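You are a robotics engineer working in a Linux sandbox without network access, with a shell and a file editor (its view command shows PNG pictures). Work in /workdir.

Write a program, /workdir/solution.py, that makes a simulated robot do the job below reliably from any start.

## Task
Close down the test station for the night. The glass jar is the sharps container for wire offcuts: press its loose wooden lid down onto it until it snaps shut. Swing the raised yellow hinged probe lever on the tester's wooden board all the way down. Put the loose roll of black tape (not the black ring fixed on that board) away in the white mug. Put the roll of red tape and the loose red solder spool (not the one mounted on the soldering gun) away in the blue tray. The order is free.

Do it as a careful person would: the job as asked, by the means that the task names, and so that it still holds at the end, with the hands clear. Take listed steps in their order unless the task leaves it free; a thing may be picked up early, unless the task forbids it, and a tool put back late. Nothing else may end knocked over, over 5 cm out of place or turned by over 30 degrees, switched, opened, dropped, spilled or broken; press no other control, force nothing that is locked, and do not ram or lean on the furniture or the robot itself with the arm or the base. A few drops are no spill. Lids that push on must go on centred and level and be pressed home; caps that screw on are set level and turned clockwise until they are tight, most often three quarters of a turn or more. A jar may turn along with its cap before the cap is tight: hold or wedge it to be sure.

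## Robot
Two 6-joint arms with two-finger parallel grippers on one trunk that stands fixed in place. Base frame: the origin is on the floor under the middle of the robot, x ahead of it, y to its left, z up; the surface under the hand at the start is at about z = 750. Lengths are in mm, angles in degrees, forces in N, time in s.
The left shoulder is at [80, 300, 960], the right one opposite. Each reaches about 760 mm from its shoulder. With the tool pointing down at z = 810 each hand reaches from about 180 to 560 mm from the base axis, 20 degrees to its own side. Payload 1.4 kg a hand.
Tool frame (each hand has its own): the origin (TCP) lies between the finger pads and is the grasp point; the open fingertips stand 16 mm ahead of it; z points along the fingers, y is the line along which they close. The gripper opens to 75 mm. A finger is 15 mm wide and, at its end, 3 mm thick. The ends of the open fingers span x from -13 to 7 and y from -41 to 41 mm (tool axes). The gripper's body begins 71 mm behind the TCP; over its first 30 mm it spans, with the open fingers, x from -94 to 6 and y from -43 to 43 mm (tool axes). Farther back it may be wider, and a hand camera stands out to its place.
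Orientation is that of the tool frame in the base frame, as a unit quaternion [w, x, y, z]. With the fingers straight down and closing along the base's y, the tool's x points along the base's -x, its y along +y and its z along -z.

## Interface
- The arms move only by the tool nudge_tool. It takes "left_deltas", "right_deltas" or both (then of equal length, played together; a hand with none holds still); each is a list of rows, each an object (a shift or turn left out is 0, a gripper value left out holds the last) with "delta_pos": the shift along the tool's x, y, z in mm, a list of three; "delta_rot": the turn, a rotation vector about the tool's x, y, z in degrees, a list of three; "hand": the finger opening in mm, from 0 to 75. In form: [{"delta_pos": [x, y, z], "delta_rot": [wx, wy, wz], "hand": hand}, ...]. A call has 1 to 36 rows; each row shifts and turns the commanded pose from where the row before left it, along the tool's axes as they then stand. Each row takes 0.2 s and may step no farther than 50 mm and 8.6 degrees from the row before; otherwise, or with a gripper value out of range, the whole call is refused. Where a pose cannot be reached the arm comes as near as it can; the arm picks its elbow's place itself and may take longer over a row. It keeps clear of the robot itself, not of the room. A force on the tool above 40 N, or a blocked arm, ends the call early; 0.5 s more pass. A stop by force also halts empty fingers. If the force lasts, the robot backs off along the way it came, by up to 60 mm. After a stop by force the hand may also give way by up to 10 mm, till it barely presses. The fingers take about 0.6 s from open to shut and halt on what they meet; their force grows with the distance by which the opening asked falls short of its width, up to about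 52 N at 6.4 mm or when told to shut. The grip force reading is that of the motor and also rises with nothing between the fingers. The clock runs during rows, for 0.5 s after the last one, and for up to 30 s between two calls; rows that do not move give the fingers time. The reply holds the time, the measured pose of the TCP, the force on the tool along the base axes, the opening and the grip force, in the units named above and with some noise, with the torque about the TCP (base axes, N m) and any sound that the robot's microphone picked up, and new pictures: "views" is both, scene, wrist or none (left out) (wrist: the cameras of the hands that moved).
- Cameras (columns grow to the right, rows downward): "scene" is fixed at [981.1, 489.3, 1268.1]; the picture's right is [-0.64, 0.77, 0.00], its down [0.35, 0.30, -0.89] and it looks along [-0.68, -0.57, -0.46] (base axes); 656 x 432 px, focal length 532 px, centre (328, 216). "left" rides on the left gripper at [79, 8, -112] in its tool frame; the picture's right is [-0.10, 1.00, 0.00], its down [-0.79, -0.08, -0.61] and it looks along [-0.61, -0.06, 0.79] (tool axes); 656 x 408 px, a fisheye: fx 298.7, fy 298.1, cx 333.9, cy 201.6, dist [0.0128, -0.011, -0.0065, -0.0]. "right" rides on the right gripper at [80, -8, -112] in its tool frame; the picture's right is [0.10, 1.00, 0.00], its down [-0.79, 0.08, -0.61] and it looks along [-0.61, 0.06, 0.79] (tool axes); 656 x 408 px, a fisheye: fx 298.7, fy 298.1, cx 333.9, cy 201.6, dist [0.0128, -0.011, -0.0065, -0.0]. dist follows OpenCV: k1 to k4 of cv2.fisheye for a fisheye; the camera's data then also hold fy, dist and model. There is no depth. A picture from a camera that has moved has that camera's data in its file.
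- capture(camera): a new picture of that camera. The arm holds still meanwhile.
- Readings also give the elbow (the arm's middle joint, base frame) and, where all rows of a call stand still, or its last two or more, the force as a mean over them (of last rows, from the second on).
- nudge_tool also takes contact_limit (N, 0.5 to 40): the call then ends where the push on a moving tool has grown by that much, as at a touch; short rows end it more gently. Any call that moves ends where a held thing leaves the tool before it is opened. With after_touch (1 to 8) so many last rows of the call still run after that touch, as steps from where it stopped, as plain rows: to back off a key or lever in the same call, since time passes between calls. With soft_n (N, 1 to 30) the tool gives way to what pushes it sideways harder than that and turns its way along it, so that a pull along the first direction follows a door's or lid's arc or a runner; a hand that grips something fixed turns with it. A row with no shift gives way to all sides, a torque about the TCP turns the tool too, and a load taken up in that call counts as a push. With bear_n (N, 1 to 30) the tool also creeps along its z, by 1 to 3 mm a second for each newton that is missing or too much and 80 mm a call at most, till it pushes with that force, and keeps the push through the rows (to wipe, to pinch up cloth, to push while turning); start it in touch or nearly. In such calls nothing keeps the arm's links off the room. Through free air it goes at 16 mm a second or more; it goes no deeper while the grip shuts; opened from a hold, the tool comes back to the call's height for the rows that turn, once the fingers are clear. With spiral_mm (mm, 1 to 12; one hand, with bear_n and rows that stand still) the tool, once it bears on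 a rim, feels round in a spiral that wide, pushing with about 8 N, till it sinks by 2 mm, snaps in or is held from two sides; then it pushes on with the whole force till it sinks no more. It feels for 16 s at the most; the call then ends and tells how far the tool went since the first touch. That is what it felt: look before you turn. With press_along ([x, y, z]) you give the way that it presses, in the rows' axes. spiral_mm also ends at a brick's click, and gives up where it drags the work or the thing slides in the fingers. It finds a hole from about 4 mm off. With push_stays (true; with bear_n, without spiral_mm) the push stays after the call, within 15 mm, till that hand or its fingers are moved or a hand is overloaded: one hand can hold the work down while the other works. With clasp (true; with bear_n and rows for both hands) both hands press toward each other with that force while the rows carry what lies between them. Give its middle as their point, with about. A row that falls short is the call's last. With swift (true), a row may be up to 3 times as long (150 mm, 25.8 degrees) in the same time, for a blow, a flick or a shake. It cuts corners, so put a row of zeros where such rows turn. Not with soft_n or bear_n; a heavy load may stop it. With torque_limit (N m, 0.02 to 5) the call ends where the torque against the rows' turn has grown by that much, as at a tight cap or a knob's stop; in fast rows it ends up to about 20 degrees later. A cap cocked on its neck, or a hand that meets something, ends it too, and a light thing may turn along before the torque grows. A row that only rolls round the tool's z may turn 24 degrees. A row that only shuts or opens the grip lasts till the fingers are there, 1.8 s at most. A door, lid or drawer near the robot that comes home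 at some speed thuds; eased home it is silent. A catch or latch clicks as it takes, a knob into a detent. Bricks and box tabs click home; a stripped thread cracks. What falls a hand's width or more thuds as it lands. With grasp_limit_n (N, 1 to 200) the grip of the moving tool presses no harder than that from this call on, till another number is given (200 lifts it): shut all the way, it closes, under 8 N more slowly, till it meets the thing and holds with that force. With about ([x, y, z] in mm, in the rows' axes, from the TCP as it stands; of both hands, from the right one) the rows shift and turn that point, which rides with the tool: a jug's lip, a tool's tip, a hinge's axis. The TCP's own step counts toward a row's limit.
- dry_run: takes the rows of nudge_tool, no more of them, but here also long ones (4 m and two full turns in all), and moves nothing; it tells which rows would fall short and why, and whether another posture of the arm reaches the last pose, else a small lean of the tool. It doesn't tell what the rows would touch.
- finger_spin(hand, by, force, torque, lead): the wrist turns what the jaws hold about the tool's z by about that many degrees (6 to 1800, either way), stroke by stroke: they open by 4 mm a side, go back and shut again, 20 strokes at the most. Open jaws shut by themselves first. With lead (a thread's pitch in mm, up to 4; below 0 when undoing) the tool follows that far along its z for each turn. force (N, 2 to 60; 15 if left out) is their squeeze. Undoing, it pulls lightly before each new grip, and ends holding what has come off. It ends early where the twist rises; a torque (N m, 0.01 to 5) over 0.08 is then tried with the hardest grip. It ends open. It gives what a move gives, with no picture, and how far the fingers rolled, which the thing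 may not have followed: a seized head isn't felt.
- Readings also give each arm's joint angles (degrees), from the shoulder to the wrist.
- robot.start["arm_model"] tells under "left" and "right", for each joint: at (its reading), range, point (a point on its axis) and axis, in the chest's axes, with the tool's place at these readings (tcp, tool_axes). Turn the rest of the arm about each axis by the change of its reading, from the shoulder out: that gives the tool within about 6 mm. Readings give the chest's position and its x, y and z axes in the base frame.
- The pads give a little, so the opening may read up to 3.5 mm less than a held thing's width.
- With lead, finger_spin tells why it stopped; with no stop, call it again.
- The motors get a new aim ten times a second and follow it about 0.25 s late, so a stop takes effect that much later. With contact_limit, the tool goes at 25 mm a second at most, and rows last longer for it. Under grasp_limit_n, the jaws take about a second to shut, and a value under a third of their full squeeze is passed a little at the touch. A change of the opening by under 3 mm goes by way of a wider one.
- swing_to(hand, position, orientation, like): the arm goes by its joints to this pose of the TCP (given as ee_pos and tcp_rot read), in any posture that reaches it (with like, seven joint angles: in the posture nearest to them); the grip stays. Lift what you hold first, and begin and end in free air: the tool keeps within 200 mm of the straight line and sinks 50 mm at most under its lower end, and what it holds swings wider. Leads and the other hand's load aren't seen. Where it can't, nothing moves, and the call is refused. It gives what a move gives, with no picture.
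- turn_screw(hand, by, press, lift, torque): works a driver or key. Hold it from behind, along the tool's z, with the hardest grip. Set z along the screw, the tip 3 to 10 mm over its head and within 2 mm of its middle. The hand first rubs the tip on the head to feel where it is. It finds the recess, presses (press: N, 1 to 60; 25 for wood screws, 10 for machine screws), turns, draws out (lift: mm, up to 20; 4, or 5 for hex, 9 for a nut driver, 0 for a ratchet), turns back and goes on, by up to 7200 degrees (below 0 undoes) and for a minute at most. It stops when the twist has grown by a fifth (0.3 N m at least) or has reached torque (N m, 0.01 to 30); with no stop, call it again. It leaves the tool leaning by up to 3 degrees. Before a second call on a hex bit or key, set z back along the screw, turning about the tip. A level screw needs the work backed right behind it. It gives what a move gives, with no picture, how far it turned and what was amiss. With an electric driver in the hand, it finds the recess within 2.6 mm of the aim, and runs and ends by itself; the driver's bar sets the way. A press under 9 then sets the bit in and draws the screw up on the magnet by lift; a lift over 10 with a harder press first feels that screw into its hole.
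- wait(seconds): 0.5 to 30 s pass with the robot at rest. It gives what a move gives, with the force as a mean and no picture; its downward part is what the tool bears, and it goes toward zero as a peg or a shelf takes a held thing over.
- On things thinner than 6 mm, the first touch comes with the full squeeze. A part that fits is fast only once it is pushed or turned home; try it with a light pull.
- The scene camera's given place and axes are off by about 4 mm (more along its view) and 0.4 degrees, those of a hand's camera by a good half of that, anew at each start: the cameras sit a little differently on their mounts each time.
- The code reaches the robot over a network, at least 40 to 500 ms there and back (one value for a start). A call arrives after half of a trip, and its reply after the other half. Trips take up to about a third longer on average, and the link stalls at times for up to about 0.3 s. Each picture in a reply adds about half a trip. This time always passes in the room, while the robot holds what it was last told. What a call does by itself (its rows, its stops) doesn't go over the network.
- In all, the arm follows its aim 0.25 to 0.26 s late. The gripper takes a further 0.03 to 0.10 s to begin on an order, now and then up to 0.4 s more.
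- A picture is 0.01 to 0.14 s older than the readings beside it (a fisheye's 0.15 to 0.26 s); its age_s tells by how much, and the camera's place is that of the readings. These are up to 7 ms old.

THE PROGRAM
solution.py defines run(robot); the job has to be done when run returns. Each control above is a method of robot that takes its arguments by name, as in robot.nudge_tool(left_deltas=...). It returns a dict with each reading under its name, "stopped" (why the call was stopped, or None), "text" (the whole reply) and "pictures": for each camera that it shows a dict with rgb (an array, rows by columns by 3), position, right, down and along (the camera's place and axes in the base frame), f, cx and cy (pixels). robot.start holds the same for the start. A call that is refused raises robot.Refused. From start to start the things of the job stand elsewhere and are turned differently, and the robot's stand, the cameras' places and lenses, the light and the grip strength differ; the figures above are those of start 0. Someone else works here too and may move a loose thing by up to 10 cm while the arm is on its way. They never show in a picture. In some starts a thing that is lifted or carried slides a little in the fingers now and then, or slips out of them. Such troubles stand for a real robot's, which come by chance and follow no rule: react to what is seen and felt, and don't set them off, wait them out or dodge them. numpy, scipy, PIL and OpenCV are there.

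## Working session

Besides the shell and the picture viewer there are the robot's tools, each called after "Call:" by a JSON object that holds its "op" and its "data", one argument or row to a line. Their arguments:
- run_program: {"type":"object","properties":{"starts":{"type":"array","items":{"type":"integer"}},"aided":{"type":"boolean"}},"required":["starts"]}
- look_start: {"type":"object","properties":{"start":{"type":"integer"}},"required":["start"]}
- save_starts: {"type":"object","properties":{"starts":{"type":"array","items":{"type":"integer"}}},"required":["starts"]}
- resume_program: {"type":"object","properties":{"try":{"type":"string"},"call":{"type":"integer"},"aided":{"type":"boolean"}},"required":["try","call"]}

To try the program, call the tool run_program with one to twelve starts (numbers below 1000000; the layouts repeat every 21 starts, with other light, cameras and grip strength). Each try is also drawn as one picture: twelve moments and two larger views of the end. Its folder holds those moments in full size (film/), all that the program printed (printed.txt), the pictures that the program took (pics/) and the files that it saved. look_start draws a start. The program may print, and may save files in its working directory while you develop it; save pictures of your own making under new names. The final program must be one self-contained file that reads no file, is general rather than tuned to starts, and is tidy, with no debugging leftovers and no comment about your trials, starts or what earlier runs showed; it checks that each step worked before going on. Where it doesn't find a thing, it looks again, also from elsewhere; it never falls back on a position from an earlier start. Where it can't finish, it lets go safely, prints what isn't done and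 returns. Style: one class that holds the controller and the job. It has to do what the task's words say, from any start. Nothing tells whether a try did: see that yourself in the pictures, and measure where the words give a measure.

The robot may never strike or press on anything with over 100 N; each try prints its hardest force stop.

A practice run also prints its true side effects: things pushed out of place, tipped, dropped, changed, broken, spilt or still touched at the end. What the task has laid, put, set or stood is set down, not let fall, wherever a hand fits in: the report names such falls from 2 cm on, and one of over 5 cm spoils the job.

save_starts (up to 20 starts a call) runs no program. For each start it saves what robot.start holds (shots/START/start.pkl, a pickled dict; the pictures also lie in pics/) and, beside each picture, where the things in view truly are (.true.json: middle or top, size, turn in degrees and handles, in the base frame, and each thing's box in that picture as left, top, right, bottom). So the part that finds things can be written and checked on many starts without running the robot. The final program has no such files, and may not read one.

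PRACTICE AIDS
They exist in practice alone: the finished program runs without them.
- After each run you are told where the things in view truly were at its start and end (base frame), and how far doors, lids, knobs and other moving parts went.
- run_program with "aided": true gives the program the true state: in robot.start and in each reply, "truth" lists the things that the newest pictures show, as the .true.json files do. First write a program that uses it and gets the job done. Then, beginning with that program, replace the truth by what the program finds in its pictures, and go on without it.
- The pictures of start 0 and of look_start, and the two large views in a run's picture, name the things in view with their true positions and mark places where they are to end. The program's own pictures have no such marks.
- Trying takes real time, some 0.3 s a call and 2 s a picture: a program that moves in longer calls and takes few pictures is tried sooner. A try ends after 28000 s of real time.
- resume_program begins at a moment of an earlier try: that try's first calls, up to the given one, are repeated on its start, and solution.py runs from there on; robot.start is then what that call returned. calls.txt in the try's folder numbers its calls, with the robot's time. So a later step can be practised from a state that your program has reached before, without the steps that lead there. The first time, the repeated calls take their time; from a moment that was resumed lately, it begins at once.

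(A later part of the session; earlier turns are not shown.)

Call:
{"op": "run_program", "data": {
  "starts": [224,225,226,227,228,229,230,231,232,402,3017,50021]
}}

```text
start 224: the program ran to its end; ended at 226 s after 130 calls; force stops 0; side effects: none; picture: runs/037_start224/film.png
truly, at the start (base frame, mm): glass storage jar middle [495.0, -28.0, 792.0], turned -135.0 degrees; probe lever middle [534.0, -246.0, 823.0], turned to 95.0 degrees (shut 0.0, open 95.0); insulating tape middle [535.0, 146.0, 759.0], turned 128.0 degrees; mug middle [613.0, 64.0, 797.0], turned 135.0 degrees; solder spool middle [460.0, 106.0, 764.0], turned -135.0 degrees; blue tray middle [350.0, -110.0, 765.0], turned -132.0 degrees; insulating tape middle [395.0, 54.0, 759.0], turned -140.0 degrees; led tester cord middle [514.0, -343.0, 776.0]; kitchen scale middle [226.0, -247.0, 759.0], turned -135.0 degrees; fume fan cord middle [576.0, -314.0, 761.0]; led tester plug middle [516.0, -460.0, 787.0], turned -135.0 degrees; fume fan plug middle [445.0, -530.0, 787.0], turned -135.0 degrees; test button middle [625.0, -206.0, 817.0], slid to -0.0 (shut 0.0, open 4.0); soldering gun plug middle [455.0, 125.0, 665.0], turned -135.0 degrees; gun power switch middle [664.0, 307.0, 786.0], slid to 8.0 (shut 0.0, open 8.0); lid middle [492.0, -32.0, 844.0], turned -135.0 degrees
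truly, at the end (base frame, mm): glass storage jar middle [495.0, -28.0, 792.0], turned -135.0 degrees; probe lever middle [497.0, -209.0, 780.0], turned to -0.0 degrees (shut 0.0, open 95.0); mug middle [613.0, 64.0, 797.0], turned 135.0 degrees; solder spool middle [316.0, -77.0, 768.0], turned -180.0 degrees; blue tray middle [350.0, -109.0, 765.0], turned -132.0 degrees; insulating tape middle [385.0, -139.0, 763.0], turned 164.0 degrees; kitchen scale middle [226.0, -247.0, 759.0], turned -135.0 degrees; led tester cord middle [514.0, -343.0, 776.0]; fume fan plug middle [445.0, -530.0, 787.0], turned -135.0 degrees; led tester plug middle [516.0, -460.0, 787.0], turned -135.0 degrees; fume fan cord middle [576.0, -314.0, 761.0]; test button middle [625.0, -206.0, 817.0], slid to -0.0 (shut 0.0, open 4.0); lid middle [495.0, -28.0, 838.0], turned -135.0 degrees; soldering gun plug middle [455.0, 125.0, 665.0], turned -135.0 degrees; voltage dial middle [660.0, -177.0, 820.0], turned to 0.0 degrees (shut -40.0, open 40.0); gun power switch middle [664.0, 307.0, 786.0], slid to 8.0 (shut 0.0, open 8.0)
truly, parts that move: probe lever turns from 0 (shut) to 95 (open) degrees: 95 at the start, -0 to 95 on the way, -0 at the end; test button slides from 0 (shut) to 4 (open) mm: -0 at the start, -0 to -0 on the way, -0 at the end; gun power switch slides from 0 (shut) to 8 (open) mm: 8 at the start, 8 to 8 on the way, 8 at the end; voltage dial turns from -40 (shut) to 40 (open) degrees: 0 at the start, 0 to 0 on the way, 0 at the end; tester power switch slides from 0 (shut) to 12 (open) mm: 0 at the start, 0 to 0 on the way, 0 at the end; pliers handle turns from 0 (shut) to 32 (open) degrees: 17 at the start, 17 to 17 on the way, 17 at the end
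red tape: the red tape has been moved
The test station is closed down.

start 225: the program ran to its end; ended at 210 s after 122 calls; force stops 0; side effects: none; picture: runs/037_start225/film.png
truly, at the start (base frame, mm): glass storage jar middle [530.0, -64.0, 792.0], turned -135.0 degrees; probe lever middle [570.0, -281.0, 823.0], turned to 95.0 degrees (shut 0.0, open 95.0); insulating tape middle [617.0, 172.0, 759.0], turned -51.0 degrees; mug middle [656.0, 7.0, 797.0], turned -37.0 degrees; solder spool middle [523.0, 112.0, 764.0], turned -107.0 degrees; blue tray middle [356.0, -118.0, 765.0], turned -122.0 degrees; insulating tape middle [433.0, 4.0, 759.0], turned -101.0 degrees; kitchen scale middle [262.0, -283.0, 759.0], turned -135.0 degrees; led tester cord middle [550.0, -379.0, 776.0]; fume fan cord middle [612.0, -350.0, 761.0]; led tester plug middle [552.0, -495.0, 787.0], turned -135.0 degrees; lid middle [527.0, -67.0, 844.0], turned -135.0 degrees; test button middle [660.0, -242.0, 817.0], slid to -0.0 (shut 0.0, open 4.0); fume fan plug middle [481.0, -566.0, 787.0], turned -135.0 degrees; short wire middle [539.0, -72.0, 756.0], turned -135.0 degrees; short wire middle [535.0, -68.0, 756.0], turned -135.0 degrees
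truly, at the end (base frame, mm): glass storage jar middle [530.0, -64.0, 792.0], turned -135.0 degrees; probe lever middle [532.0, -244.0, 780.0], turned to -0.0 degrees (shut 0.0, open 95.0); mug middle [656.0, 7.0, 797.0], turned -37.0 degrees; solder spool middle [317.0, -90.0, 768.0], turned -142.0 degrees; blue tray middle [356.0, -118.0, 765.0], turned -122.0 degrees; insulating tape middle [391.0, -141.0, 763.0], turned -95.0 degrees; kitchen scale middle [262.0, -283.0, 759.0], turned -135.0 degrees; kitchen scale tare button middle [162.0, -261.0, 769.0], slid to -0.0 (shut 0.0, open 2.0); led tester cord middle [550.0, -379.0, 776.0]; fume fan plug middle [481.0, -566.0, 787.0], turned -135.0 degrees; led tester plug middle [552.0, -495.0, 787.0], turned -135.0 degrees; lid middle [530.0, -64.0, 837.0], turned -134.0 degrees; fume fan cord middle [612.0, -350.0, 761.0]; test button middle [660.0, -242.0, 817.0], slid to -0.0 (shut 0.0, open 4.0); soldering gun plug middle [490.0, 90.0, 665.0], turned -135.0 degrees; voltage dial middle [696.0, -212.0, 820.0], turned to 0.0 degrees (shut -40.0, open 40.0)
truly, parts that move: probe lever turns from 0 (shut) to 95 (open) degrees: 95 at the start, 0 to 95 on the way, -0 at the end; test button slides from 0 (shut) to 4 (open) mm: -0 at the start, -0 to -0 on the way, -0 at the end; voltage dial turns from -40 (shut) to 40 (open) degrees: 0 at the start, 0 to 0 on the way, 0 at the end; kitchen scale tare button slides from 0 (shut) to 2 (open) mm: -0 at the start, -0 to -0 on the way, -0 at the end; tester power switch slides from 0 (shut) to 12 (open) mm: 0 at the start, 0 to 0 on the way, 0 at the end; top bench drawer unit drawer slides from 0 (shut) to 315 (open) mm: 0 at the start, 0 to 0 on the way, 0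 at the end; gun power switch slides from 0 (shut) to 8 (open) mm: 8 at the start, 8 to 8 on the way, 8 at the end; pliers handle turns from 0 (shut) to 32 (open) degrees: 17 at the start, 17 to 17 on the way, 17 at the end
The test station is closed down.

start 226: the program ran to its end; ended at 208 s after 116 calls; force stops 0; side effects: none; picture: runs/037_start226/film.png
truly, at the start (base frame, mm): glass storage jar middle [495.0, -28.0, 792.0], turned -135.0 degrees; probe lever middle [534.0, -246.0, 823.0], turned to 95.0 degrees (shut 0.0, open 95.0); insulating tape middle [547.0, 132.0, 759.0], turned -45.0 degrees; mug middle [646.0, 81.0, 797.0], turned 137.0 degrees; solder spool middle [448.0, 118.0, 764.0], turned -59.0 degrees; blue tray middle [313.0, -76.0, 765.0], turned -146.0 degrees; insulating tape middle [368.0, 52.0, 759.0], turned 137.0 degrees; kitchen scale middle [226.0, -247.0, 759.0], turned -135.0 degrees; lid middle [492.0, -32.0, 844.0], turned -135.0 degrees; led tester cord middle [514.0, -343.0, 776.0]; soldering gun plug middle [455.0, 125.0, 665.0], turned -135.0 degrees; gun power switch middle [664.0, 307.0, 786.0], slid to 8.0 (shut 0.0, open 8.0)
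truly, at the end (base frame, mm): glass storage jar middle [495.0, -28.0, 792.0], turned -135.0 degrees; probe lever middle [497.0, -209.0, 780.0], turned to -0.0 degrees (shut 0.0, open 95.0); mug middle [646.0, 81.0, 797.0], turned 137.0 degrees; solder spool middle [287.0, -33.0, 768.0], turned -103.0 degrees; blue tray middle [313.0, -76.0, 765.0], turned -146.0 degrees; insulating tape middle [337.0, -107.0, 763.0], turned 47.0 degrees; kitchen scale middle [226.0, -247.0, 759.0], turned -135.0 degrees; led tester cord middle [514.0, -343.0, 776.0]; fume fan plug middle [445.0, -530.0, 787.0], turned -135.0 degrees; led tester plug middle [516.0, -460.0, 787.0], turned -135.0 degrees; fume fan cord middle [576.0, -314.0, 761.0]; test button middle [625.0, -206.0, 817.0], slid to -0.0 (shut 0.0, open 4.0); lid middle [495.0, -28.0, 837.0], turned -136.0 degrees; soldering gun plug middle [455.0, 125.0, 665.0], turned -135.0 degrees; gun power switch middle [664.0, 307.0, 786.0], slid to 8.0 (shut 0.0, open 8.0); voltage dial middle [660.0, -177.0, 820.0], turned to 0.0 degrees (shut -40.0, open 40.0)
truly, parts that move: probe lever turns from 0 (shut) to 95 (open) degrees: 95 at the start, 0 to 95 on the way, -0 at the end; gun power switch slides from 0 (shut) to 8 (open) mm: 8 at the start, 8 to 8 on the way, 8 at the end; test button slides from 0 (shut) to 4 (open) mm: -0 at the start, -0 to -0 on the way, -0 at the end; voltage dial turns from -40 (shut) to 40 (open) degrees: 0 at the start, 0 to 0 on the way, 0 at the end; tester power switch slides from 0 (shut) to 12 (open) mm: 0 at the start, 0 to 0 on the way, 0 at the end; pliers handle turns from 0 (shut) to 32 (open) degrees: 17 at the start, 17 to 17 on the way, 17 at the end; fan switch slides from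 0 (shut) to 12 (open) mm: 0 at the start, 0 to 0 on the way, 0 at the end
The test station is closed down.

start 227: the program ran to its end; ended at 205 s after 122 calls; force stops 0; side effects: none; picture: runs/037_start227/film.png
truly, at the start (base frame, mm): glass storage jar middle [530.0, -64.0, 792.0], turned -135.0 degrees; probe lever middle [570.0, -281.0, 823.0], turned to 95.0 degrees (shut 0.0, open 95.0); insulating tape middle [595.0, 130.0, 759.0], turned 153.0 degrees; mug middle [665.0, 20.0, 797.0], turned 62.0 degrees; solder spool middle [499.0, 54.0, 764.0], turned -159.0 degrees; blue tray middle [385.0, -145.0, 765.0], turned -132.0 degrees; insulating tape middle [436.0, -5.0, 759.0], turned 35.0 degrees; kitchen scale tare button middle [162.0, -261.0, 769.0], slid to -0.0 (shut 0.0, open 2.0); kitchen scale middle [262.0, -283.0, 759.0], turned -135.0 degrees; lid middle [527.0, -67.0, 844.0], turned -135.0 degrees
truly, at the end (base frame, mm): glass storage jar middle [530.0, -64.0, 792.0], turned -135.0 degrees; probe lever middle [532.0, -244.0, 780.0], turned to -0.0 degrees (shut 0.0, open 95.0); mug middle [665.0, 20.0, 797.0], turned 62.0 degrees; solder spool middle [349.0, -111.0, 768.0], turned -140.0 degrees; blue tray middle [385.0, -145.0, 765.0], turned -132.0 degrees; insulating tape middle [417.0, -173.0, 763.0], turned 21.0 degrees; kitchen scale middle [262.0, -283.0, 759.0], turned -135.0 degrees; kitchen scale tare button middle [162.0, -261.0, 769.0], slid to -0.0 (shut 0.0, open 2.0); led tester cord middle [550.0, -379.0, 776.0]; fume fan plug middle [481.0, -566.0, 787.0], turned -135.0 degrees; led tester plug middle [552.0, -495.0, 787.0], turned -135.0 degrees; lid middle [531.0, -63.0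, 838.0], turned -134.0 degrees; fume fan cord middle [612.0, -350.0, 761.0]; test button middle [660.0, -242.0, 817.0], slid to -0.0 (shut 0.0, open 4.0); soldering gun plug middle [490.0, 90.0, 665.0], turned -135.0 degrees; voltage dial middle [696.0, -212.0, 820.0], turned to 0.0 degrees (shut -40.0, open 40.0)
truly, parts that move: probe lever turns from 0 (shut) to 95 (open) degrees: 95 at the start, -0 to 95 on the way, -0 at the end; kitchen scale tare button slides from 0 (shut) to 2 (open) mm: -0 at the start, -0 to -0 on the way, -0 at the end; test button slides from 0 (shut) to 4 (open) mm: -0 at the start, -0 to -0 on the way, -0 at the end; voltage dial turns from -40 (shut) to 40 (open) degrees: 0 at the start, 0 to 0 on the way, 0 at the end; tester power switch slides from 0 (shut) to 12 (open) mm: 0 at the start, 0 to 0 on the way, 0 at the end; top bench drawer unit drawer slides from 0 (shut) to 315 (open) mm: 0 at the start, 0 to 0 on the way, 0 at the end; pliers handle turns from 0 (shut) to 32 (open) degrees: 17 at the start, 17 to 17 on the way, 17 at the end; gun power switch slides from 0 (shut) to 8 (open) mm: 8 at the start, 8 to 8 on the way, 8 at the end
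The test station is closed down.

start 228: the program ran to its end; ended at 202 s after 123 calls; force stops 1, the hardest at 40 N; side effects: none; picture: runs/037_start228/film.png
truly, at the start (base frame, mm): glass storage jar middle [495.0, -28.0, 792.0], turned -135.0 degrees; probe lever middle [534.0, -246.0, 823.0], turned to 95.0 degrees (shut 0.0, open 95.0); insulating tape middle [560.0, 164.0, 759.0], turned -43.0 degrees; mug middle [641.0, 34.0, 797.0], turned -113.0 degrees; solder spool middle [450.0, 123.0, 764.0], turned 71.0 degrees; blue tray middle [315.0, -83.0, 765.0], turned 53.0 degrees; insulating tape middle [402.0, 30.0, 759.0], turned 36.0 degrees; led tester cord middle [514.0, -343.0, 776.0]; fume fan cord middle [576.0, -314.0, 761.0]; kitchen scale middle [226.0, -247.0, 759.0], turned -135.0 degrees; led tester plug middle [516.0, -460.0, 787.0], turned -135.0 degrees; fume fan plug middle [445.0, -530.0, 787.0], turned -135.0 degrees; test button middle [625.0, -206.0, 817.0], slid to -0.0 (shut 0.0, open 4.0); soldering gun plug middle [455.0, 125.0, 665.0], turned -135.0 degrees; lid middle [492.0, -32.0, 844.0], turned -135.0 degrees; voltage dial middle [660.0, -177.0, 820.0], turned to 0.0 degrees (shut -40.0, open 40.0)
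truly, at the end (base frame, mm): glass storage jar middle [495.0, -28.0, 792.0], turned -135.0 degrees; probe lever middle [497.0, -209.0, 780.0], turned to -0.0 degrees (shut 0.0, open 95.0); mug middle [641.0, 34.0, 797.0], turned -113.0 degrees; solder spool middle [280.0, -54.0, 768.0], turned 40.0 degrees; blue tray middle [315.0, -83.0, 765.0], turned 53.0 degrees; insulating tape middle [350.0, -108.0, 763.0], turned 39.0 degrees; kitchen scale middle [226.0, -247.0, 759.0], turned -135.0 degrees; led tester cord middle [514.0, -343.0, 776.0]; fume fan plug middle [445.0, -530.0, 787.0], turned -135.0 degrees; led tester plug middle [516.0, -460.0, 787.0], turned -135.0 degrees; fume fan cord middle [576.0, -314.0, 761.0]; test button middle [625.0, -206.0, 817.0], slid to -0.0 (shut 0.0, open 4.0); lid middle [495.0, -28.0, 837.0], turned -134.0 degrees; soldering gun plug middle [455.0, 125.0, 665.0], turned -135.0 degrees; voltage dial middle [660.0, -177.0, 820.0], turned to 0.0 degrees (shut -40.0, open 40.0); soldering gun middle [700.0, 338.0, 766.0], turned -133.0 degrees
truly, parts that move: probe lever turns from 0 (shut) to 95 (open) degrees: 95 at the start, -0 to 95 on the way, -0 at the end; test button slides from 0 (shut) to 4 (open) mm: -0 at the start, -0 to -0 on the way, -0 at the end; voltage dial turns from -40 (shut) to 40 (open) degrees: 0 at the start, 0 to 0 on the way, 0 at the end; tester power switch slides from 0 (shut) to 12 (open) mm: 0 at the start, 0 to 0 on the way, 0 at the end; top bench drawer unit drawer slides from 0 (shut) to 315 (open) mm: 0 at the start, 0 to 0 on the way, 0 at the end; pliers handle turns from 0 (shut) to 32 (open) degrees: 17 at the start, 17 to 17 on the way, 17 at the end; gun power switch slides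 from 0 (shut) to 8 (open) mm: 8 at the start, 8 to 8 on the way, 8 at the end
lid: stopped in row 2 (right hand): the force on the tool passed its limit at 40 N (the readings are from after the stop); the commanded pose is now the measured one
The test station is closed down.

start 229: the program ran to its end; ended at 262 s after 149 calls; force stops 0; side effects: none; picture: runs/037_start229/film.png
truly, at the start (base frame, mm): glass storage jar middle [495.0, -28.0, 792.0], turned -135.0 degrees; probe lever middle [534.0, -246.0, 823.0], turned to 95.0 degrees (shut 0.0, open 95.0); insulating tape middle [566.0, 177.0, 759.0], turned 160.0 degrees; mug middle [625.0, 32.0, 797.0], turned 17.0 degrees; solder spool middle [447.0, 119.0, 764.0], turned 174.0 degrees; blue tray middle [350.0, -110.0, 765.0], turned -132.0 degrees; insulating tape middle [368.0, 44.0, 759.0], turned -138.0 degrees; led tester cord middle [514.0, -343.0, 776.0]; led tester plug middle [516.0, -460.0, 787.0], turned -135.0 degrees; fume fan cord middle [576.0, -314.0, 761.0]; kitchen scale middle [226.0, -247.0, 759.0], turned -135.0 degrees; fume fan plug middle [445.0, -530.0, 787.0], turned -135.0 degrees; test button middle [625.0, -206.0, 817.0], slid to -0.0 (shut 0.0, open 4.0); soldering gun plug middle [455.0, 125.0, 665.0], turned -135.0 degrees; gun power switch middle [664.0, 307.0, 786.0], slid to 8.0 (shut 0.0, open 8.0); lid middle [492.0, -32.0, 844.0], turned -135.0 degrees
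truly, at the end (base frame, mm): glass storage jar middle [499.0, -25.0, 792.0], turned -134.0 degrees; probe lever middle [497.0, -209.0, 780.0], turned to -0.0 degrees (shut 0.0, open 95.0); mug middle [625.0, 32.0, 797.0], turned 17.0 degrees; solder spool middle [312.0, -79.0, 768.0], turned 132.0 degrees; blue tray middle [347.0, -114.0, 765.0], turned -132.0 degrees; insulating tape middle [381.0, -140.0, 763.0], turned -132.0 degrees; kitchen scale middle [226.0, -247.0, 759.0], turned -135.0 degrees; led tester cord middle [514.0, -343.0, 776.0]; kitchen scale tare button middle [127.0, -226.0, 769.0], slid to -0.0 (shut 0.0, open 2.0); fume fan plug middle [445.0, -530.0, 787.0], turned -135.0 degrees; led tester plug middle [516.0, -460.0, 787.0], turned -135.0 degrees; fume fan cord middle [576.0, -314.0, 761.0]; test button middle [625.0, -206.0, 817.0], slid to -0.0 (shut 0.0, open 4.0); lid middle [499.0, -24.0, 838.0], turned -137.0 degrees; soldering gun plug middle [455.0, 125.0, 665.0], turned -135.0 degrees; gun power switch middle [664.0, 307.0, 786.0], slid to 8.0 (shut 0.0, open 8.0)
truly, parts that move: probe lever turns from 0 (shut) to 95 (open) degrees: 95 at the start, -0 to 95 on the way, -0 at the end; test button slides from 0 (shut) to 4 (open) mm: -0 at the start, -0 to -0 on the way, -0 at the end; gun power switch slides from 0 (shut) to 8 (open) mm: 8 at the start, 8 to 8 on the way, 8 at the end; voltage dial turns from -40 (shut) to 40 (open) degrees: 0 at the start, 0 to 0 on the way, 0 at the end; kitchen scale tare button slides from 0 (shut) to 2 (open) mm: -0 at the start, -0 to -0 on the way, -0 at the end; tester power switch slides from 0 (shut) to 12 (open) mm: 0 at the start, 0 to 0 on the way, 0 at the end; pliers handle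 turns from 0 (shut) to 32 (open) degrees: 17 at the start, 17 to 17 on the way, 17 at the end
lid: the lid is still askew
The test station is closed down.

start 230: the program ran to its end; ended at 206 s after 129 calls; force stops 0; side effects: none; picture: runs/037_start230/film.png
truly, at the start (base frame, mm): glass storage jar middle [495.0, -28.0, 792.0], turned -135.0 degrees; probe lever middle [534.0, -246.0, 823.0], turned to 95.0 degrees (shut 0.0, open 95.0); insulating tape middle [537.0, 170.0, 759.0], turned -135.0 degrees; mug middle [612.0, 56.0, 797.0], turned -177.0 degrees; solder spool middle [490.0, 103.0, 764.0], turned -162.0 degrees; blue tray middle [365.0, -109.0, 765.0], turned 43.0 degrees; insulating tape middle [412.0, 37.0, 759.0], turned -25.0 degrees; led tester cord middle [514.0, -343.0, 776.0]; kitchen scale middle [226.0, -247.0, 759.0], turned -135.0 degrees; fume fan cord middle [576.0, -314.0, 761.0]; led tester plug middle [516.0, -460.0, 787.0], turned -135.0 degrees; fume fan plug middle [445.0, -530.0, 787.0], turned -135.0 degrees; test button middle [625.0, -206.0, 817.0], slid to -0.0 (shut 0.0, open 4.0); soldering gun plug middle [455.0, 125.0, 665.0], turned -135.0 degrees; lid middle [492.0, -32.0, 844.0], turned -135.0 degrees; voltage dial middle [660.0, -177.0, 820.0], turned to 0.0 degrees (shut -40.0, open 40.0)
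truly, at the end (base frame, mm): glass storage jar middle [498.0, -25.0, 792.0], turned -135.0 degrees; probe lever middle [497.0, -209.0, 780.0], turned to -0.0 degrees (shut 0.0, open 95.0); mug middle [612.0, 56.0, 797.0], turned -177.0 degrees; solder spool middle [336.0, -79.0, 768.0], turned 97.0 degrees; blue tray middle [363.0, -111.0, 765.0], turned 43.0 degrees; insulating tape middle [396.0, -143.0, 763.0], turned -41.0 degrees; kitchen scale middle [226.0, -247.0, 759.0], turned -135.0 degrees; led tester cord middle [514.0, -343.0, 776.0]; fume fan plug middle [445.0, -530.0, 787.0], turned -135.0 degrees; led tester plug middle [516.0, -460.0, 787.0], turned -135.0 degrees; fume fan cord middle [576.0, -314.0, 761.0]; test button middle [625.0, -206.0, 817.0], slid to -0.0 (shut 0.0, open 4.0); lid middle [498.0, -25.0, 837.0], turned -133.0 degrees; soldering gun plug middle [455.0, 125.0, 665.0], turned -135.0 degrees; voltage dial middle [660.0, -177.0, 820.0], turned to 0.0 degrees (shut -40.0, open 40.0); soldering gun middle [700.0, 338.0, 766.0], turned -133.0 degrees
truly, parts that move: probe lever turns from 0 (shut) to 95 (open) degrees: 95 at the start, -0 to 95 on the way, -0 at the end; test button slides from 0 (shut) to 4 (open) mm: -0 at the start, -0 to -0 on the way, -0 at the end; voltage dial turns from -40 (shut) to 40 (open) degrees: 0 at the start, 0 to 0 on the way, 0 at the end; tester power switch slides from 0 (shut) to 12 (open) mm: 0 at the start, 0 to 0 on the way, 0 at the end; pliers handle turns from 0 (shut) to 32 (open) degrees: 17 at the start, 17 to 17 on the way, 17 at the end; gun power switch slides from 0 (shut) to 8 (open) mm: 8 at the start, 8 to 8 on the way, 8 at the end
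The test station is closed down.

start 231: the program ran to its end; ended at 229 s after 141 calls; force stops 0; side effects: none; picture: runs/037_start231/film.png
truly, at the start (base frame, mm): glass storage jar middle [530.0, -64.0, 792.0], turned -135.0 degrees; probe lever middle [570.0, -281.0, 823.0], turned to 95.0 degrees (shut 0.0, open 95.0); insulating tape middle [590.0, 133.0, 759.0], turned 76.0 degrees; mug middle [658.0, 6.0, 797.0], turned 146.0 degrees; solder spool middle [506.0, 86.0, 764.0], turned -76.0 degrees; blue tray middle [385.0, -145.0, 765.0], turned -132.0 degrees; insulating tape middle [405.0, 11.0, 759.0], turned 130.0 degrees; kitchen scale tare button middle [162.0, -261.0, 769.0], slid to -0.0 (shut 0.0, open 2.0); kitchen scale middle [262.0, -283.0, 759.0], turned -135.0 degrees; soldering gun plug middle [490.0, 90.0, 665.0], turned -135.0 degrees; soldering gun middle [735.0, 303.0, 766.0], turned -133.0 degrees; lid middle [527.0, -67.0, 844.0], turned -135.0 degrees; solder feed trigger middle [753.0, 349.0, 763.0], slid to -0.0 (shut 0.0, open 9.0); long-nose pliers middle [758.0, 199.0, 755.0], turned -162.0 degrees; short wire middle [526.0, -59.0, 756.0], turned -135.0 degrees; pliers handle middle [754.0, 164.0, 755.0], turned to 17.0 degrees (shut 0.0, open 32.0)
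truly, at the end (base frame, mm): glass storage jar middle [537.0, -59.0, 792.0], turned -135.0 degrees; probe lever middle [532.0, -244.0, 780.0], turned to -0.0 degrees (shut 0.0, open 95.0); mug middle [658.0, 6.0, 797.0], turned 146.0 degrees; solder spool middle [347.0, -111.0, 768.0], turned -117.0 degrees; blue tray middle [383.0, -147.0, 765.0], turned -131.0 degrees; insulating tape middle [414.0, -172.0, 763.0], turned 48.0 degrees; kitchen scale middle [262.0, -283.0, 759.0], turned -135.0 degrees; kitchen scale tare button middle [162.0, -261.0, 769.0], slid to -0.0 (shut 0.0, open 2.0); led tester cord middle [550.0, -379.0, 776.0]; fume fan plug middle [481.0, -566.0, 787.0], turned -135.0 degrees; led tester plug middle [552.0, -495.0, 787.0], turned -135.0 degrees; fume fan cord middle [612.0, -350.0, 761.0]; lid middle [537.0, -60.0, 838.0], turned -134.0 degrees; test button middle [660.0, -242.0, 817.0], slid to -0.0 (shut 0.0, open 4.0); voltage dial middle [696.0, -212.0, 820.0], turned to 0.0 degrees (shut -40.0, open 40.0); soldering gun plug middle [490.0, 90.0, 665.0], turned -135.0 degrees
truly, parts that move: probe lever turns from 0 (shut) to 95 (open) degrees: 95 at the start, -0 to 95 on the way, -0 at the end; kitchen scale tare button slides from 0 (shut) to 2 (open) mm: -0 at the start, -0 to -0 on the way, -0 at the end; solder feed trigger slides from 0 (shut) to 9 (open) mm: -0 at the start, -0 to -0 on the way, -0 at the end; pliers handle turns from 0 (shut) to 32 (open) degrees: 17 at the start, 17 to 17 on the way, 17 at the end; test button slides from 0 (shut) to 4 (open) mm: -0 at the start, -0 to -0 on the way, -0 at the end; voltage dial turns from -40 (shut) to 40 (open) degrees: 0 at the start, 0 to 0 on the way, 0 at the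 end; tester power switch slides from 0 (shut) to 12 (open) mm: 0 at the start, 0 to 0 on the way, 0 at the end; top bench drawer unit drawer slides from 0 (shut) to 315 (open) mm: 0 at the start, 0 to 0 on the way, 0 at the end
lid: the lid is still askew
The test station is closed down.

start 232: the program ran to its end; ended at 245 s after 148 calls; force stops 0; side effects: none; picture: runs/037_start232/film.png
truly, at the start (base frame, mm): glass storage jar middle [495.0, -28.0, 792.0], turned -135.0 degrees; probe lever middle [534.0, -246.0, 823.0], turned to 95.0 degrees (shut 0.0, open 95.0); insulating tape middle [571.0, 159.0, 759.0], turned -49.0 degrees; mug middle [615.0, 37.0, 797.0], turned 151.0 degrees; solder spool middle [453.0, 99.0, 764.0], turned -76.0 degrees; blue tray middle [333.0, -101.0, 765.0], turned -139.0 degrees; insulating tape middle [372.0, 49.0, 759.0], turned -125.0 degrees; kitchen scale middle [226.0, -247.0, 759.0], turned -135.0 degrees; lid middle [492.0, -32.0, 844.0], turned -135.0 degrees; soldering gun plug middle [455.0, 125.0, 665.0], turned -135.0 degrees; led tester cord middle [514.0, -343.0, 776.0]
truly, at the end (base frame, mm): glass storage jar middle [495.0, -28.0, 792.0], turned -135.0 degrees; probe lever middle [497.0, -209.0, 780.0], turned to -0.0 degrees (shut 0.0, open 95.0); mug middle [615.0, 37.0, 797.0], turned 151.0 degrees; solder spool middle [302.0, -64.0, 768.0], turned -137.0 degrees; blue tray middle [333.0, -102.0, 765.0], turned -139.0 degrees; insulating tape middle [362.0, -135.0, 763.0], turned -126.0 degrees; kitchen scale middle [226.0, -247.0, 759.0], turned -135.0 degrees; led tester cord middle [514.0, -343.0, 776.0]; fume fan plug middle [445.0, -530.0, 787.0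], turned -135.0 degrees; led tester plug middle [516.0, -460.0, 787.0], turned -135.0 degrees; fume fan cord middle [576.0, -314.0, 761.0]; lid middle [496.0, -28.0, 838.0], turned -135.0 degrees; test button middle [625.0, -206.0, 817.0], slid to -0.0 (shut 0.0, open 4.0); soldering gun plug middle [455.0, 125.0, 665.0], turned -135.0 degrees; voltage dial middle [660.0, -177.0, 820.0], turned to 0.0 degrees (shut -40.0, open 40.0)
truly, parts that move: probe lever turns from 0 (shut) to 95 (open) degrees: 95 at the start, -0 to 95 on the way, -0 at the end; test button slides from 0 (shut) to 4 (open) mm: -0 at the start, -0 to -0 on the way, -0 at the end; voltage dial turns from -40 (shut) to 40 (open) degrees: 0 at the start, 0 to 0 on the way, 0 at the end; tester power switch slides from 0 (shut) to 12 (open) mm: 0 at the start, 0 to 0 on the way, 0 at the end; kitchen scale tare button slides from 0 (shut) to 2 (open) mm: -0 at the start, -0 to -0 on the way, -0 at the end; pliers handle turns from 0 (shut) to 32 (open) degrees: 17 at the start, 17 to 17 on the way, 17 at the end; gun power switch slides from 0 (shut) to 8 (open) mm: 8 at the start, 8 to 8 on the way, 8 at the end
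lid: the lid is still askew
black tape: the black tape has been moved
The test station is closed down.

start 402: the program ran to its end; ended at 184 s after 114 calls; force stops 0; side effects: none; picture: runs/037_start402/film.png
truly, at the start (base frame, mm): glass storage jar middle [420.0, -20.0, 792.0], turned -90.0 degrees; probe lever middle [601.0, -146.0, 823.0], turned to 95.0 degrees (shut 0.0, open 95.0); insulating tape middle [337.0, 179.0, 759.0], turned -176.0 degrees; mug middle [470.0, 93.0, 797.0], turned 11.0 degrees; solder spool middle [293.0, 89.0, 764.0], turned 135.0 degrees; blue tray middle [375.0, -180.0, 765.0], turned -87.0 degrees; insulating tape middle [326.0, -52.0, 759.0], turned -87.0 degrees; long-nose pliers middle [395.0, 327.0, 755.0], turned -117.0 degrees; pliers handle middle [418.0, 299.0, 755.0], turned to 17.0 degrees (shut 0.0, open 32.0); kitchen scale middle [385.0, -365.0, 759.0], turned -90.0 degrees; gun power switch middle [302.0, 337.0, 786.0], slid to 8.0 (shut 0.0, open 8.0); soldering gun middle [306.0, 384.0, 766.0], turned -88.0 degrees; lamp cap middle [447.0, 396.0, 756.0], turned -31.0 degrees; steel wool middle [525.0, 265.0, 768.0], turned -90.0 degrees; steel dish middle [525.0, 265.0, 759.0], turned -90.0 degrees; kitchen scale tare button middle [299.0, -420.0, 769.0], slid to -0.0 (shut 0.0, open 2.0)
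truly, at the end (base frame, mm): glass storage jar middle [420.0, -20.0, 792.0], turned -90.0 degrees; probe lever middle [549.0, -146.0, 780.0], turned to -0.0 degrees (shut 0.0, open 95.0); insulating tape middle [452.0, 89.0, 766.0], turned 179.0 degrees; mug middle [470.0, 93.0, 797.0], turned 11.0 degrees; solder spool middle [325.0, -183.0, 768.0], turned 101.0 degrees; blue tray middle [375.0, -180.0, 765.0], turned -87.0 degrees; insulating tape middle [416.0, -178.0, 763.0], turned -146.0 degrees; gun power switch middle [302.0, 337.0, 786.0], slid to 8.0 (shut 0.0, open 8.0); soldering gun middle [306.0, 384.0, 766.0], turned -88.0 degrees; kitchen scale tare button middle [299.0, -420.0, 769.0], slid to -0.0 (shut 0.0, open 2.0); long-nose pliers middle [395.0, 327.0, 755.0], turned -117.0 degrees; kitchen scale middle [385.0, -365.0, 759.0], turned -90.0 degrees; solder feed trigger middle [285.0, 430.0, 763.0], slid to -0.0 (shut 0.0, open 9.0); pliers handle middle [418.0, 299.0, 755.0], turned to 17.0 degrees (shut 0.0, open 32.0); plastic chip middle [330.0, 445.0, 751.0], turned -90.0 degrees; lamp cap middle [447.0, 396.0, 756.0], turned -31.0 degrees
truly, parts that move: probe lever turns from 0 (shut) to 95 (open) degrees: 95 at the start, -0 to 95 on the way, -0 at the end; pliers handle turns from 0 (shut) to 32 (open) degrees: 17 at the start, 17 to 17 on the way, 17 at the end; gun power switch slides from 0 (shut) to 8 (open) mm: 8 at the start, 8 to 8 on the way, 8 at the end; kitchen scale tare button slides from 0 (shut) to 2 (open) mm: -0 at the start, -0 to -0 on the way, -0 at the end; solder feed trigger slides from 0 (shut) to 9 (open) mm: -0 at the start, -0 to -0 on the way, -0 at the end; test button slides from 0 (shut) to 4 (open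) mm: -0 at the start, -0 to -0 on the way, -0 at the end; voltage dial turns from -40 (shut) to 40 (open) degrees: 0 at the start, 0 to 0 on the way, 0 at the end; tester power switch slides from 0 (shut) to 12 (open) mm: 0 at the start, 0 to 0 on the way, 0 at the end
The test station is closed down.

start 3017: the program ran to its end; ended at 191 s after 113 calls; force stops 0; side effects: none; picture: runs/037_start3017/film.png
truly, at the start (base frame, mm): glass storage jar middle [495.0, -28.0, 792.0], turned -135.0 degrees; probe lever middle [534.0, -246.0, 823.0], turned to 95.0 degrees (shut 0.0, open 95.0); insulating tape middle [535.0, 146.0, 759.0], turned 128.0 degrees; mug middle [613.0, 64.0, 797.0], turned 135.0 degrees; solder spool middle [460.0, 106.0, 764.0], turned -135.0 degrees; blue tray middle [350.0, -110.0, 765.0], turned -132.0 degrees; insulating tape middle [395.0, 54.0, 759.0], turned -140.0 degrees; kitchen scale middle [226.0, -247.0, 759.0], turned -135.0 degrees; lid middle [492.0, -32.0, 844.0], turned -135.0 degrees; soldering gun plug middle [455.0, 125.0, 665.0], turned -135.0 degrees; led tester cord middle [514.0, -343.0, 776.0]
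truly, at the end (base frame, mm): glass storage jar middle [495.0, -28.0, 792.0], turned -135.0 degrees; probe lever middle [497.0, -209.0, 780.0], turned to -0.0 degrees (shut 0.0, open 95.0); mug middle [613.0, 64.0, 797.0], turned 135.0 degrees; solder spool middle [312.0, -77.0, 768.0], turned 180.0 degrees; blue tray middle [350.0, -110.0, 765.0], turned -132.0 degrees; insulating tape middle [381.0, -139.0, 763.0], turned 139.0 degrees; kitchen scale middle [226.0, -247.0, 759.0], turned -135.0 degrees; led tester cord middle [514.0, -343.0, 776.0]; fume fan plug middle [445.0, -530.0, 787.0], turned -135.0 degrees; led tester plug middle [516.0, -460.0, 787.0], turned -135.0 degrees; fume fan cord middle [576.0, -314.0, 761.0]; test button middle [625.0, -206.0, 817.0], slid to -0.0 (shut 0.0, open 4.0); lid middle [495.0, -28.0, 838.0], turned -135.0 degrees; soldering gun plug middle [455.0, 125.0, 665.0], turned -135.0 degrees; voltage dial middle [660.0, -177.0, 820.0], turned to 0.0 degrees (shut -40.0, open 40.0)
truly, parts that move: probe lever turns from 0 (shut) to 95 (open) degrees: 95 at the start, -0 to 95 on the way, -0 at the end; test button slides from 0 (shut) to 4 (open) mm: -0 at the start, -0 to -0 on the way, -0 at the end; voltage dial turns from -40 (shut) to 40 (open) degrees: 0 at the start, 0 to 0 on the way, 0 at the end; tester power switch slides from 0 (shut) to 12 (open) mm: 0 at the start, 0 to 0 on the way, 0 at the end; pliers handle turns from 0 (shut) to 32 (open) degrees: 17 at the start, 17 to 17 on the way, 17 at the end; gun power switch slides from 0 (shut) to 8 (open) mm: 8 at the start, 8 to 8 on the way, 8 at the end
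The test station is closed down.

start 50021: the program ran to its end; ended at 233 s after 124 calls; force stops 1, the hardest at 40 N; side effects: none; picture: runs/037_start50021/film.png
truly, at the start (base frame, mm): glass storage jar middle [495.0, -28.0, 792.0], turned -135.0 degrees; probe lever middle [534.0, -246.0, 823.0], turned to 95.0 degrees (shut 0.0, open 95.0); insulating tape middle [537.0, 170.0, 759.0], turned -135.0 degrees; mug middle [612.0, 56.0, 797.0], turned -177.0 degrees; solder spool middle [490.0, 103.0, 764.0], turned -162.0 degrees; blue tray middle [365.0, -109.0, 765.0], turned 43.0 degrees; insulating tape middle [412.0, 37.0, 759.0], turned -25.0 degrees; kitchen scale middle [226.0, -247.0, 759.0], turned -135.0 degrees; lid middle [492.0, -32.0, 844.0], turned -135.0 degrees; soldering gun plug middle [455.0, 125.0, 665.0], turned -135.0 degrees; led tester cord middle [514.0, -343.0, 776.0]
truly, at the end (base frame, mm): glass storage jar middle [495.0, -28.0, 792.0], turned -135.0 degrees; probe lever middle [497.0, -209.0, 780.0], turned to -0.0 degrees (shut 0.0, open 95.0); mug middle [612.0, 56.0, 797.0], turned -177.0 degrees; solder spool middle [331.0, -75.0, 768.0], turned 110.0 degrees; blue tray middle [365.0, -109.0, 765.0], turned 43.0 degrees; insulating tape middle [396.0, -139.0, 763.0], turned -39.0 degrees; kitchen scale middle [226.0, -247.0, 759.0], turned -135.0 degrees; led tester cord middle [514.0, -343.0, 776.0]; fume fan plug middle [445.0, -530.0, 787.0], turned -135.0 degrees; led tester plug middle [516.0, -460.0, 787.0], turned -135.0 degrees; fume fan cord middle [576.0, -314.0, 761.0]; test button middle [625.0, -206.0, 817.0], slid to -0.0 (shut 0.0, open 4.0); lid middle [495.0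, -28.0, 837.0], turned -132.0 degrees; soldering gun plug middle [455.0, 125.0, 665.0], turned -135.0 degrees; voltage dial middle [660.0, -177.0, 820.0], turned to 0.0 degrees (shut -40.0, open 40.0); soldering gun middle [700.0, 338.0, 766.0], turned -133.0 degrees
truly, parts that move: probe lever turns from 0 (shut) to 95 (open) degrees: 95 at the start, 0 to 95 on the way, -0 at the end; test button slides from 0 (shut) to 4 (open) mm: -0 at the start, -0 to -0 on the way, -0 at the end; voltage dial turns from -40 (shut) to 40 (open) degrees: 0 at the start, 0 to 0 on the way, 0 at the end; tester power switch slides from 0 (shut) to 12 (open) mm: 0 at the start, 0 to 0 on the way, 0 at the end; pliers handle turns from 0 (shut) to 32 (open) degrees: 17 at the start, 17 to 17 on the way, 17 at the end; gun power switch slides from 0 (shut) to 8 (open) mm: 8 at the start, 8 to 8 on the way, 8 at the end
lid: stopped in row 2 (right hand): the force on the tool passed its limit at 40 N (the readings are from after the stop); the commanded pose is now the measured one
The test station is closed down.
```

View /workdir/runs/037_start228/film.png

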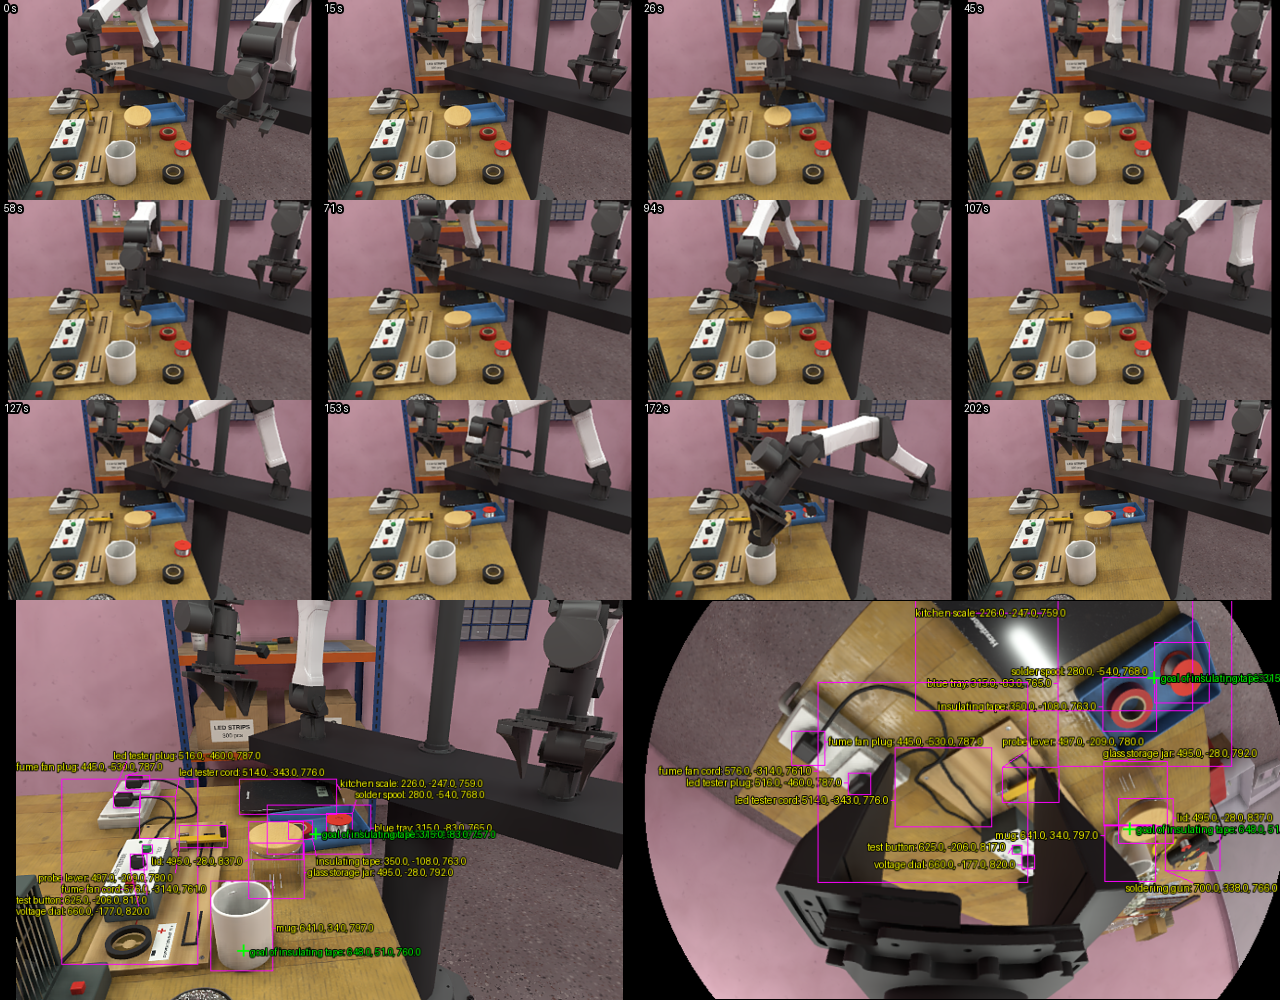

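```bash
cd /workdir/runs; ls 037_start228/pics | grep png | tail -8; ls 037_start50021/pics | grep png | tail -8; sed -n 14,48p 037_start228/calls.txt | tr '\n' ';'; echo; cmp 037_start228/solution.py ../solution.py && cmp 036_start212/solution.py ../solution.py && echo same
```

```text
114_left.png
117_left.png
121_left.png
127_left.png
132_left.png
139_left.png
144_right.png
148_left.png
118_left.png
122_left.png
124_left.png
130_left.png
135_left.png
143_left.png
148_right.png
152_left.png
14 23.2 s nudge_tool;15 23.3 s capture;16 26.4 s nudge_tool;17 27.1 s nudge_tool;18 29.6 s nudge_tool;19 30.8 s nudge_tool;20 31.6 s nudge_tool;21 32.8 s nudge_tool;22 33.8 s nudge_tool;23 34.8 s nudge_tool;24 35.7 s nudge_tool;25 36.7 s nudge_tool;26 37.7 s nudge_tool;27 38.7 s nudge_tool;28 39.9 s nudge_tool;29 41.7 s nudge_tool;30 45.1 s nudge_tool;31 45.2 s capture;32 46.6 s nudge_tool;33 50.0 s nudge_tool;34 50.1 s capture;35 52.6 s nudge_tool;36 53.4 s nudge_tool;37 53.5 s capture;38 56.5 s nudge_tool;39 57.3 s nudge_tool;40 58.5 s nudge_tool;41 59.3 s nudge_tool;42 60.2 s nudge_tool;43 61.2 s nudge_tool;44 62.2 s nudge_tool;45 64.2 s nudge_tool;46 64.3 s capture;47 66.9 s nudge_tool;48 70.9 s nudge_tool;
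same
```

```bash
cd /workdir/dev; cat > mont_mug.py <<'E'
import glob, json, re, numpy as np, cv2
from PIL import Image
tiles=[]
for d in sorted(glob.glob('/workdir/runs/03[67]_start*')):
    ps=sorted(glob.glob(d+'/pics/*.png'), key=lambda p:int(re.search(r'(\d+)_\w+\.png',p).group(1)))
    im=np.array(Image.open(ps[-3]).convert('RGB'))
    t=cv2.resize(im[40:340,170:490],(256,240),interpolation=cv2.INTER_AREA)
    cv2.putText(t,d.split('start')[1],(4,16),cv2.FONT_HERSHEY_SIMPLEX,0.55,(255,255,0),2)
    tiles.append(t)
print(len(tiles))
Image.fromarray(np.vstack([np.hstack(tiles[i:i+6]) for i in range(0,24,6)])).save('mug_check.png')
E
python3 mont_mug.py
```

```text
24
```

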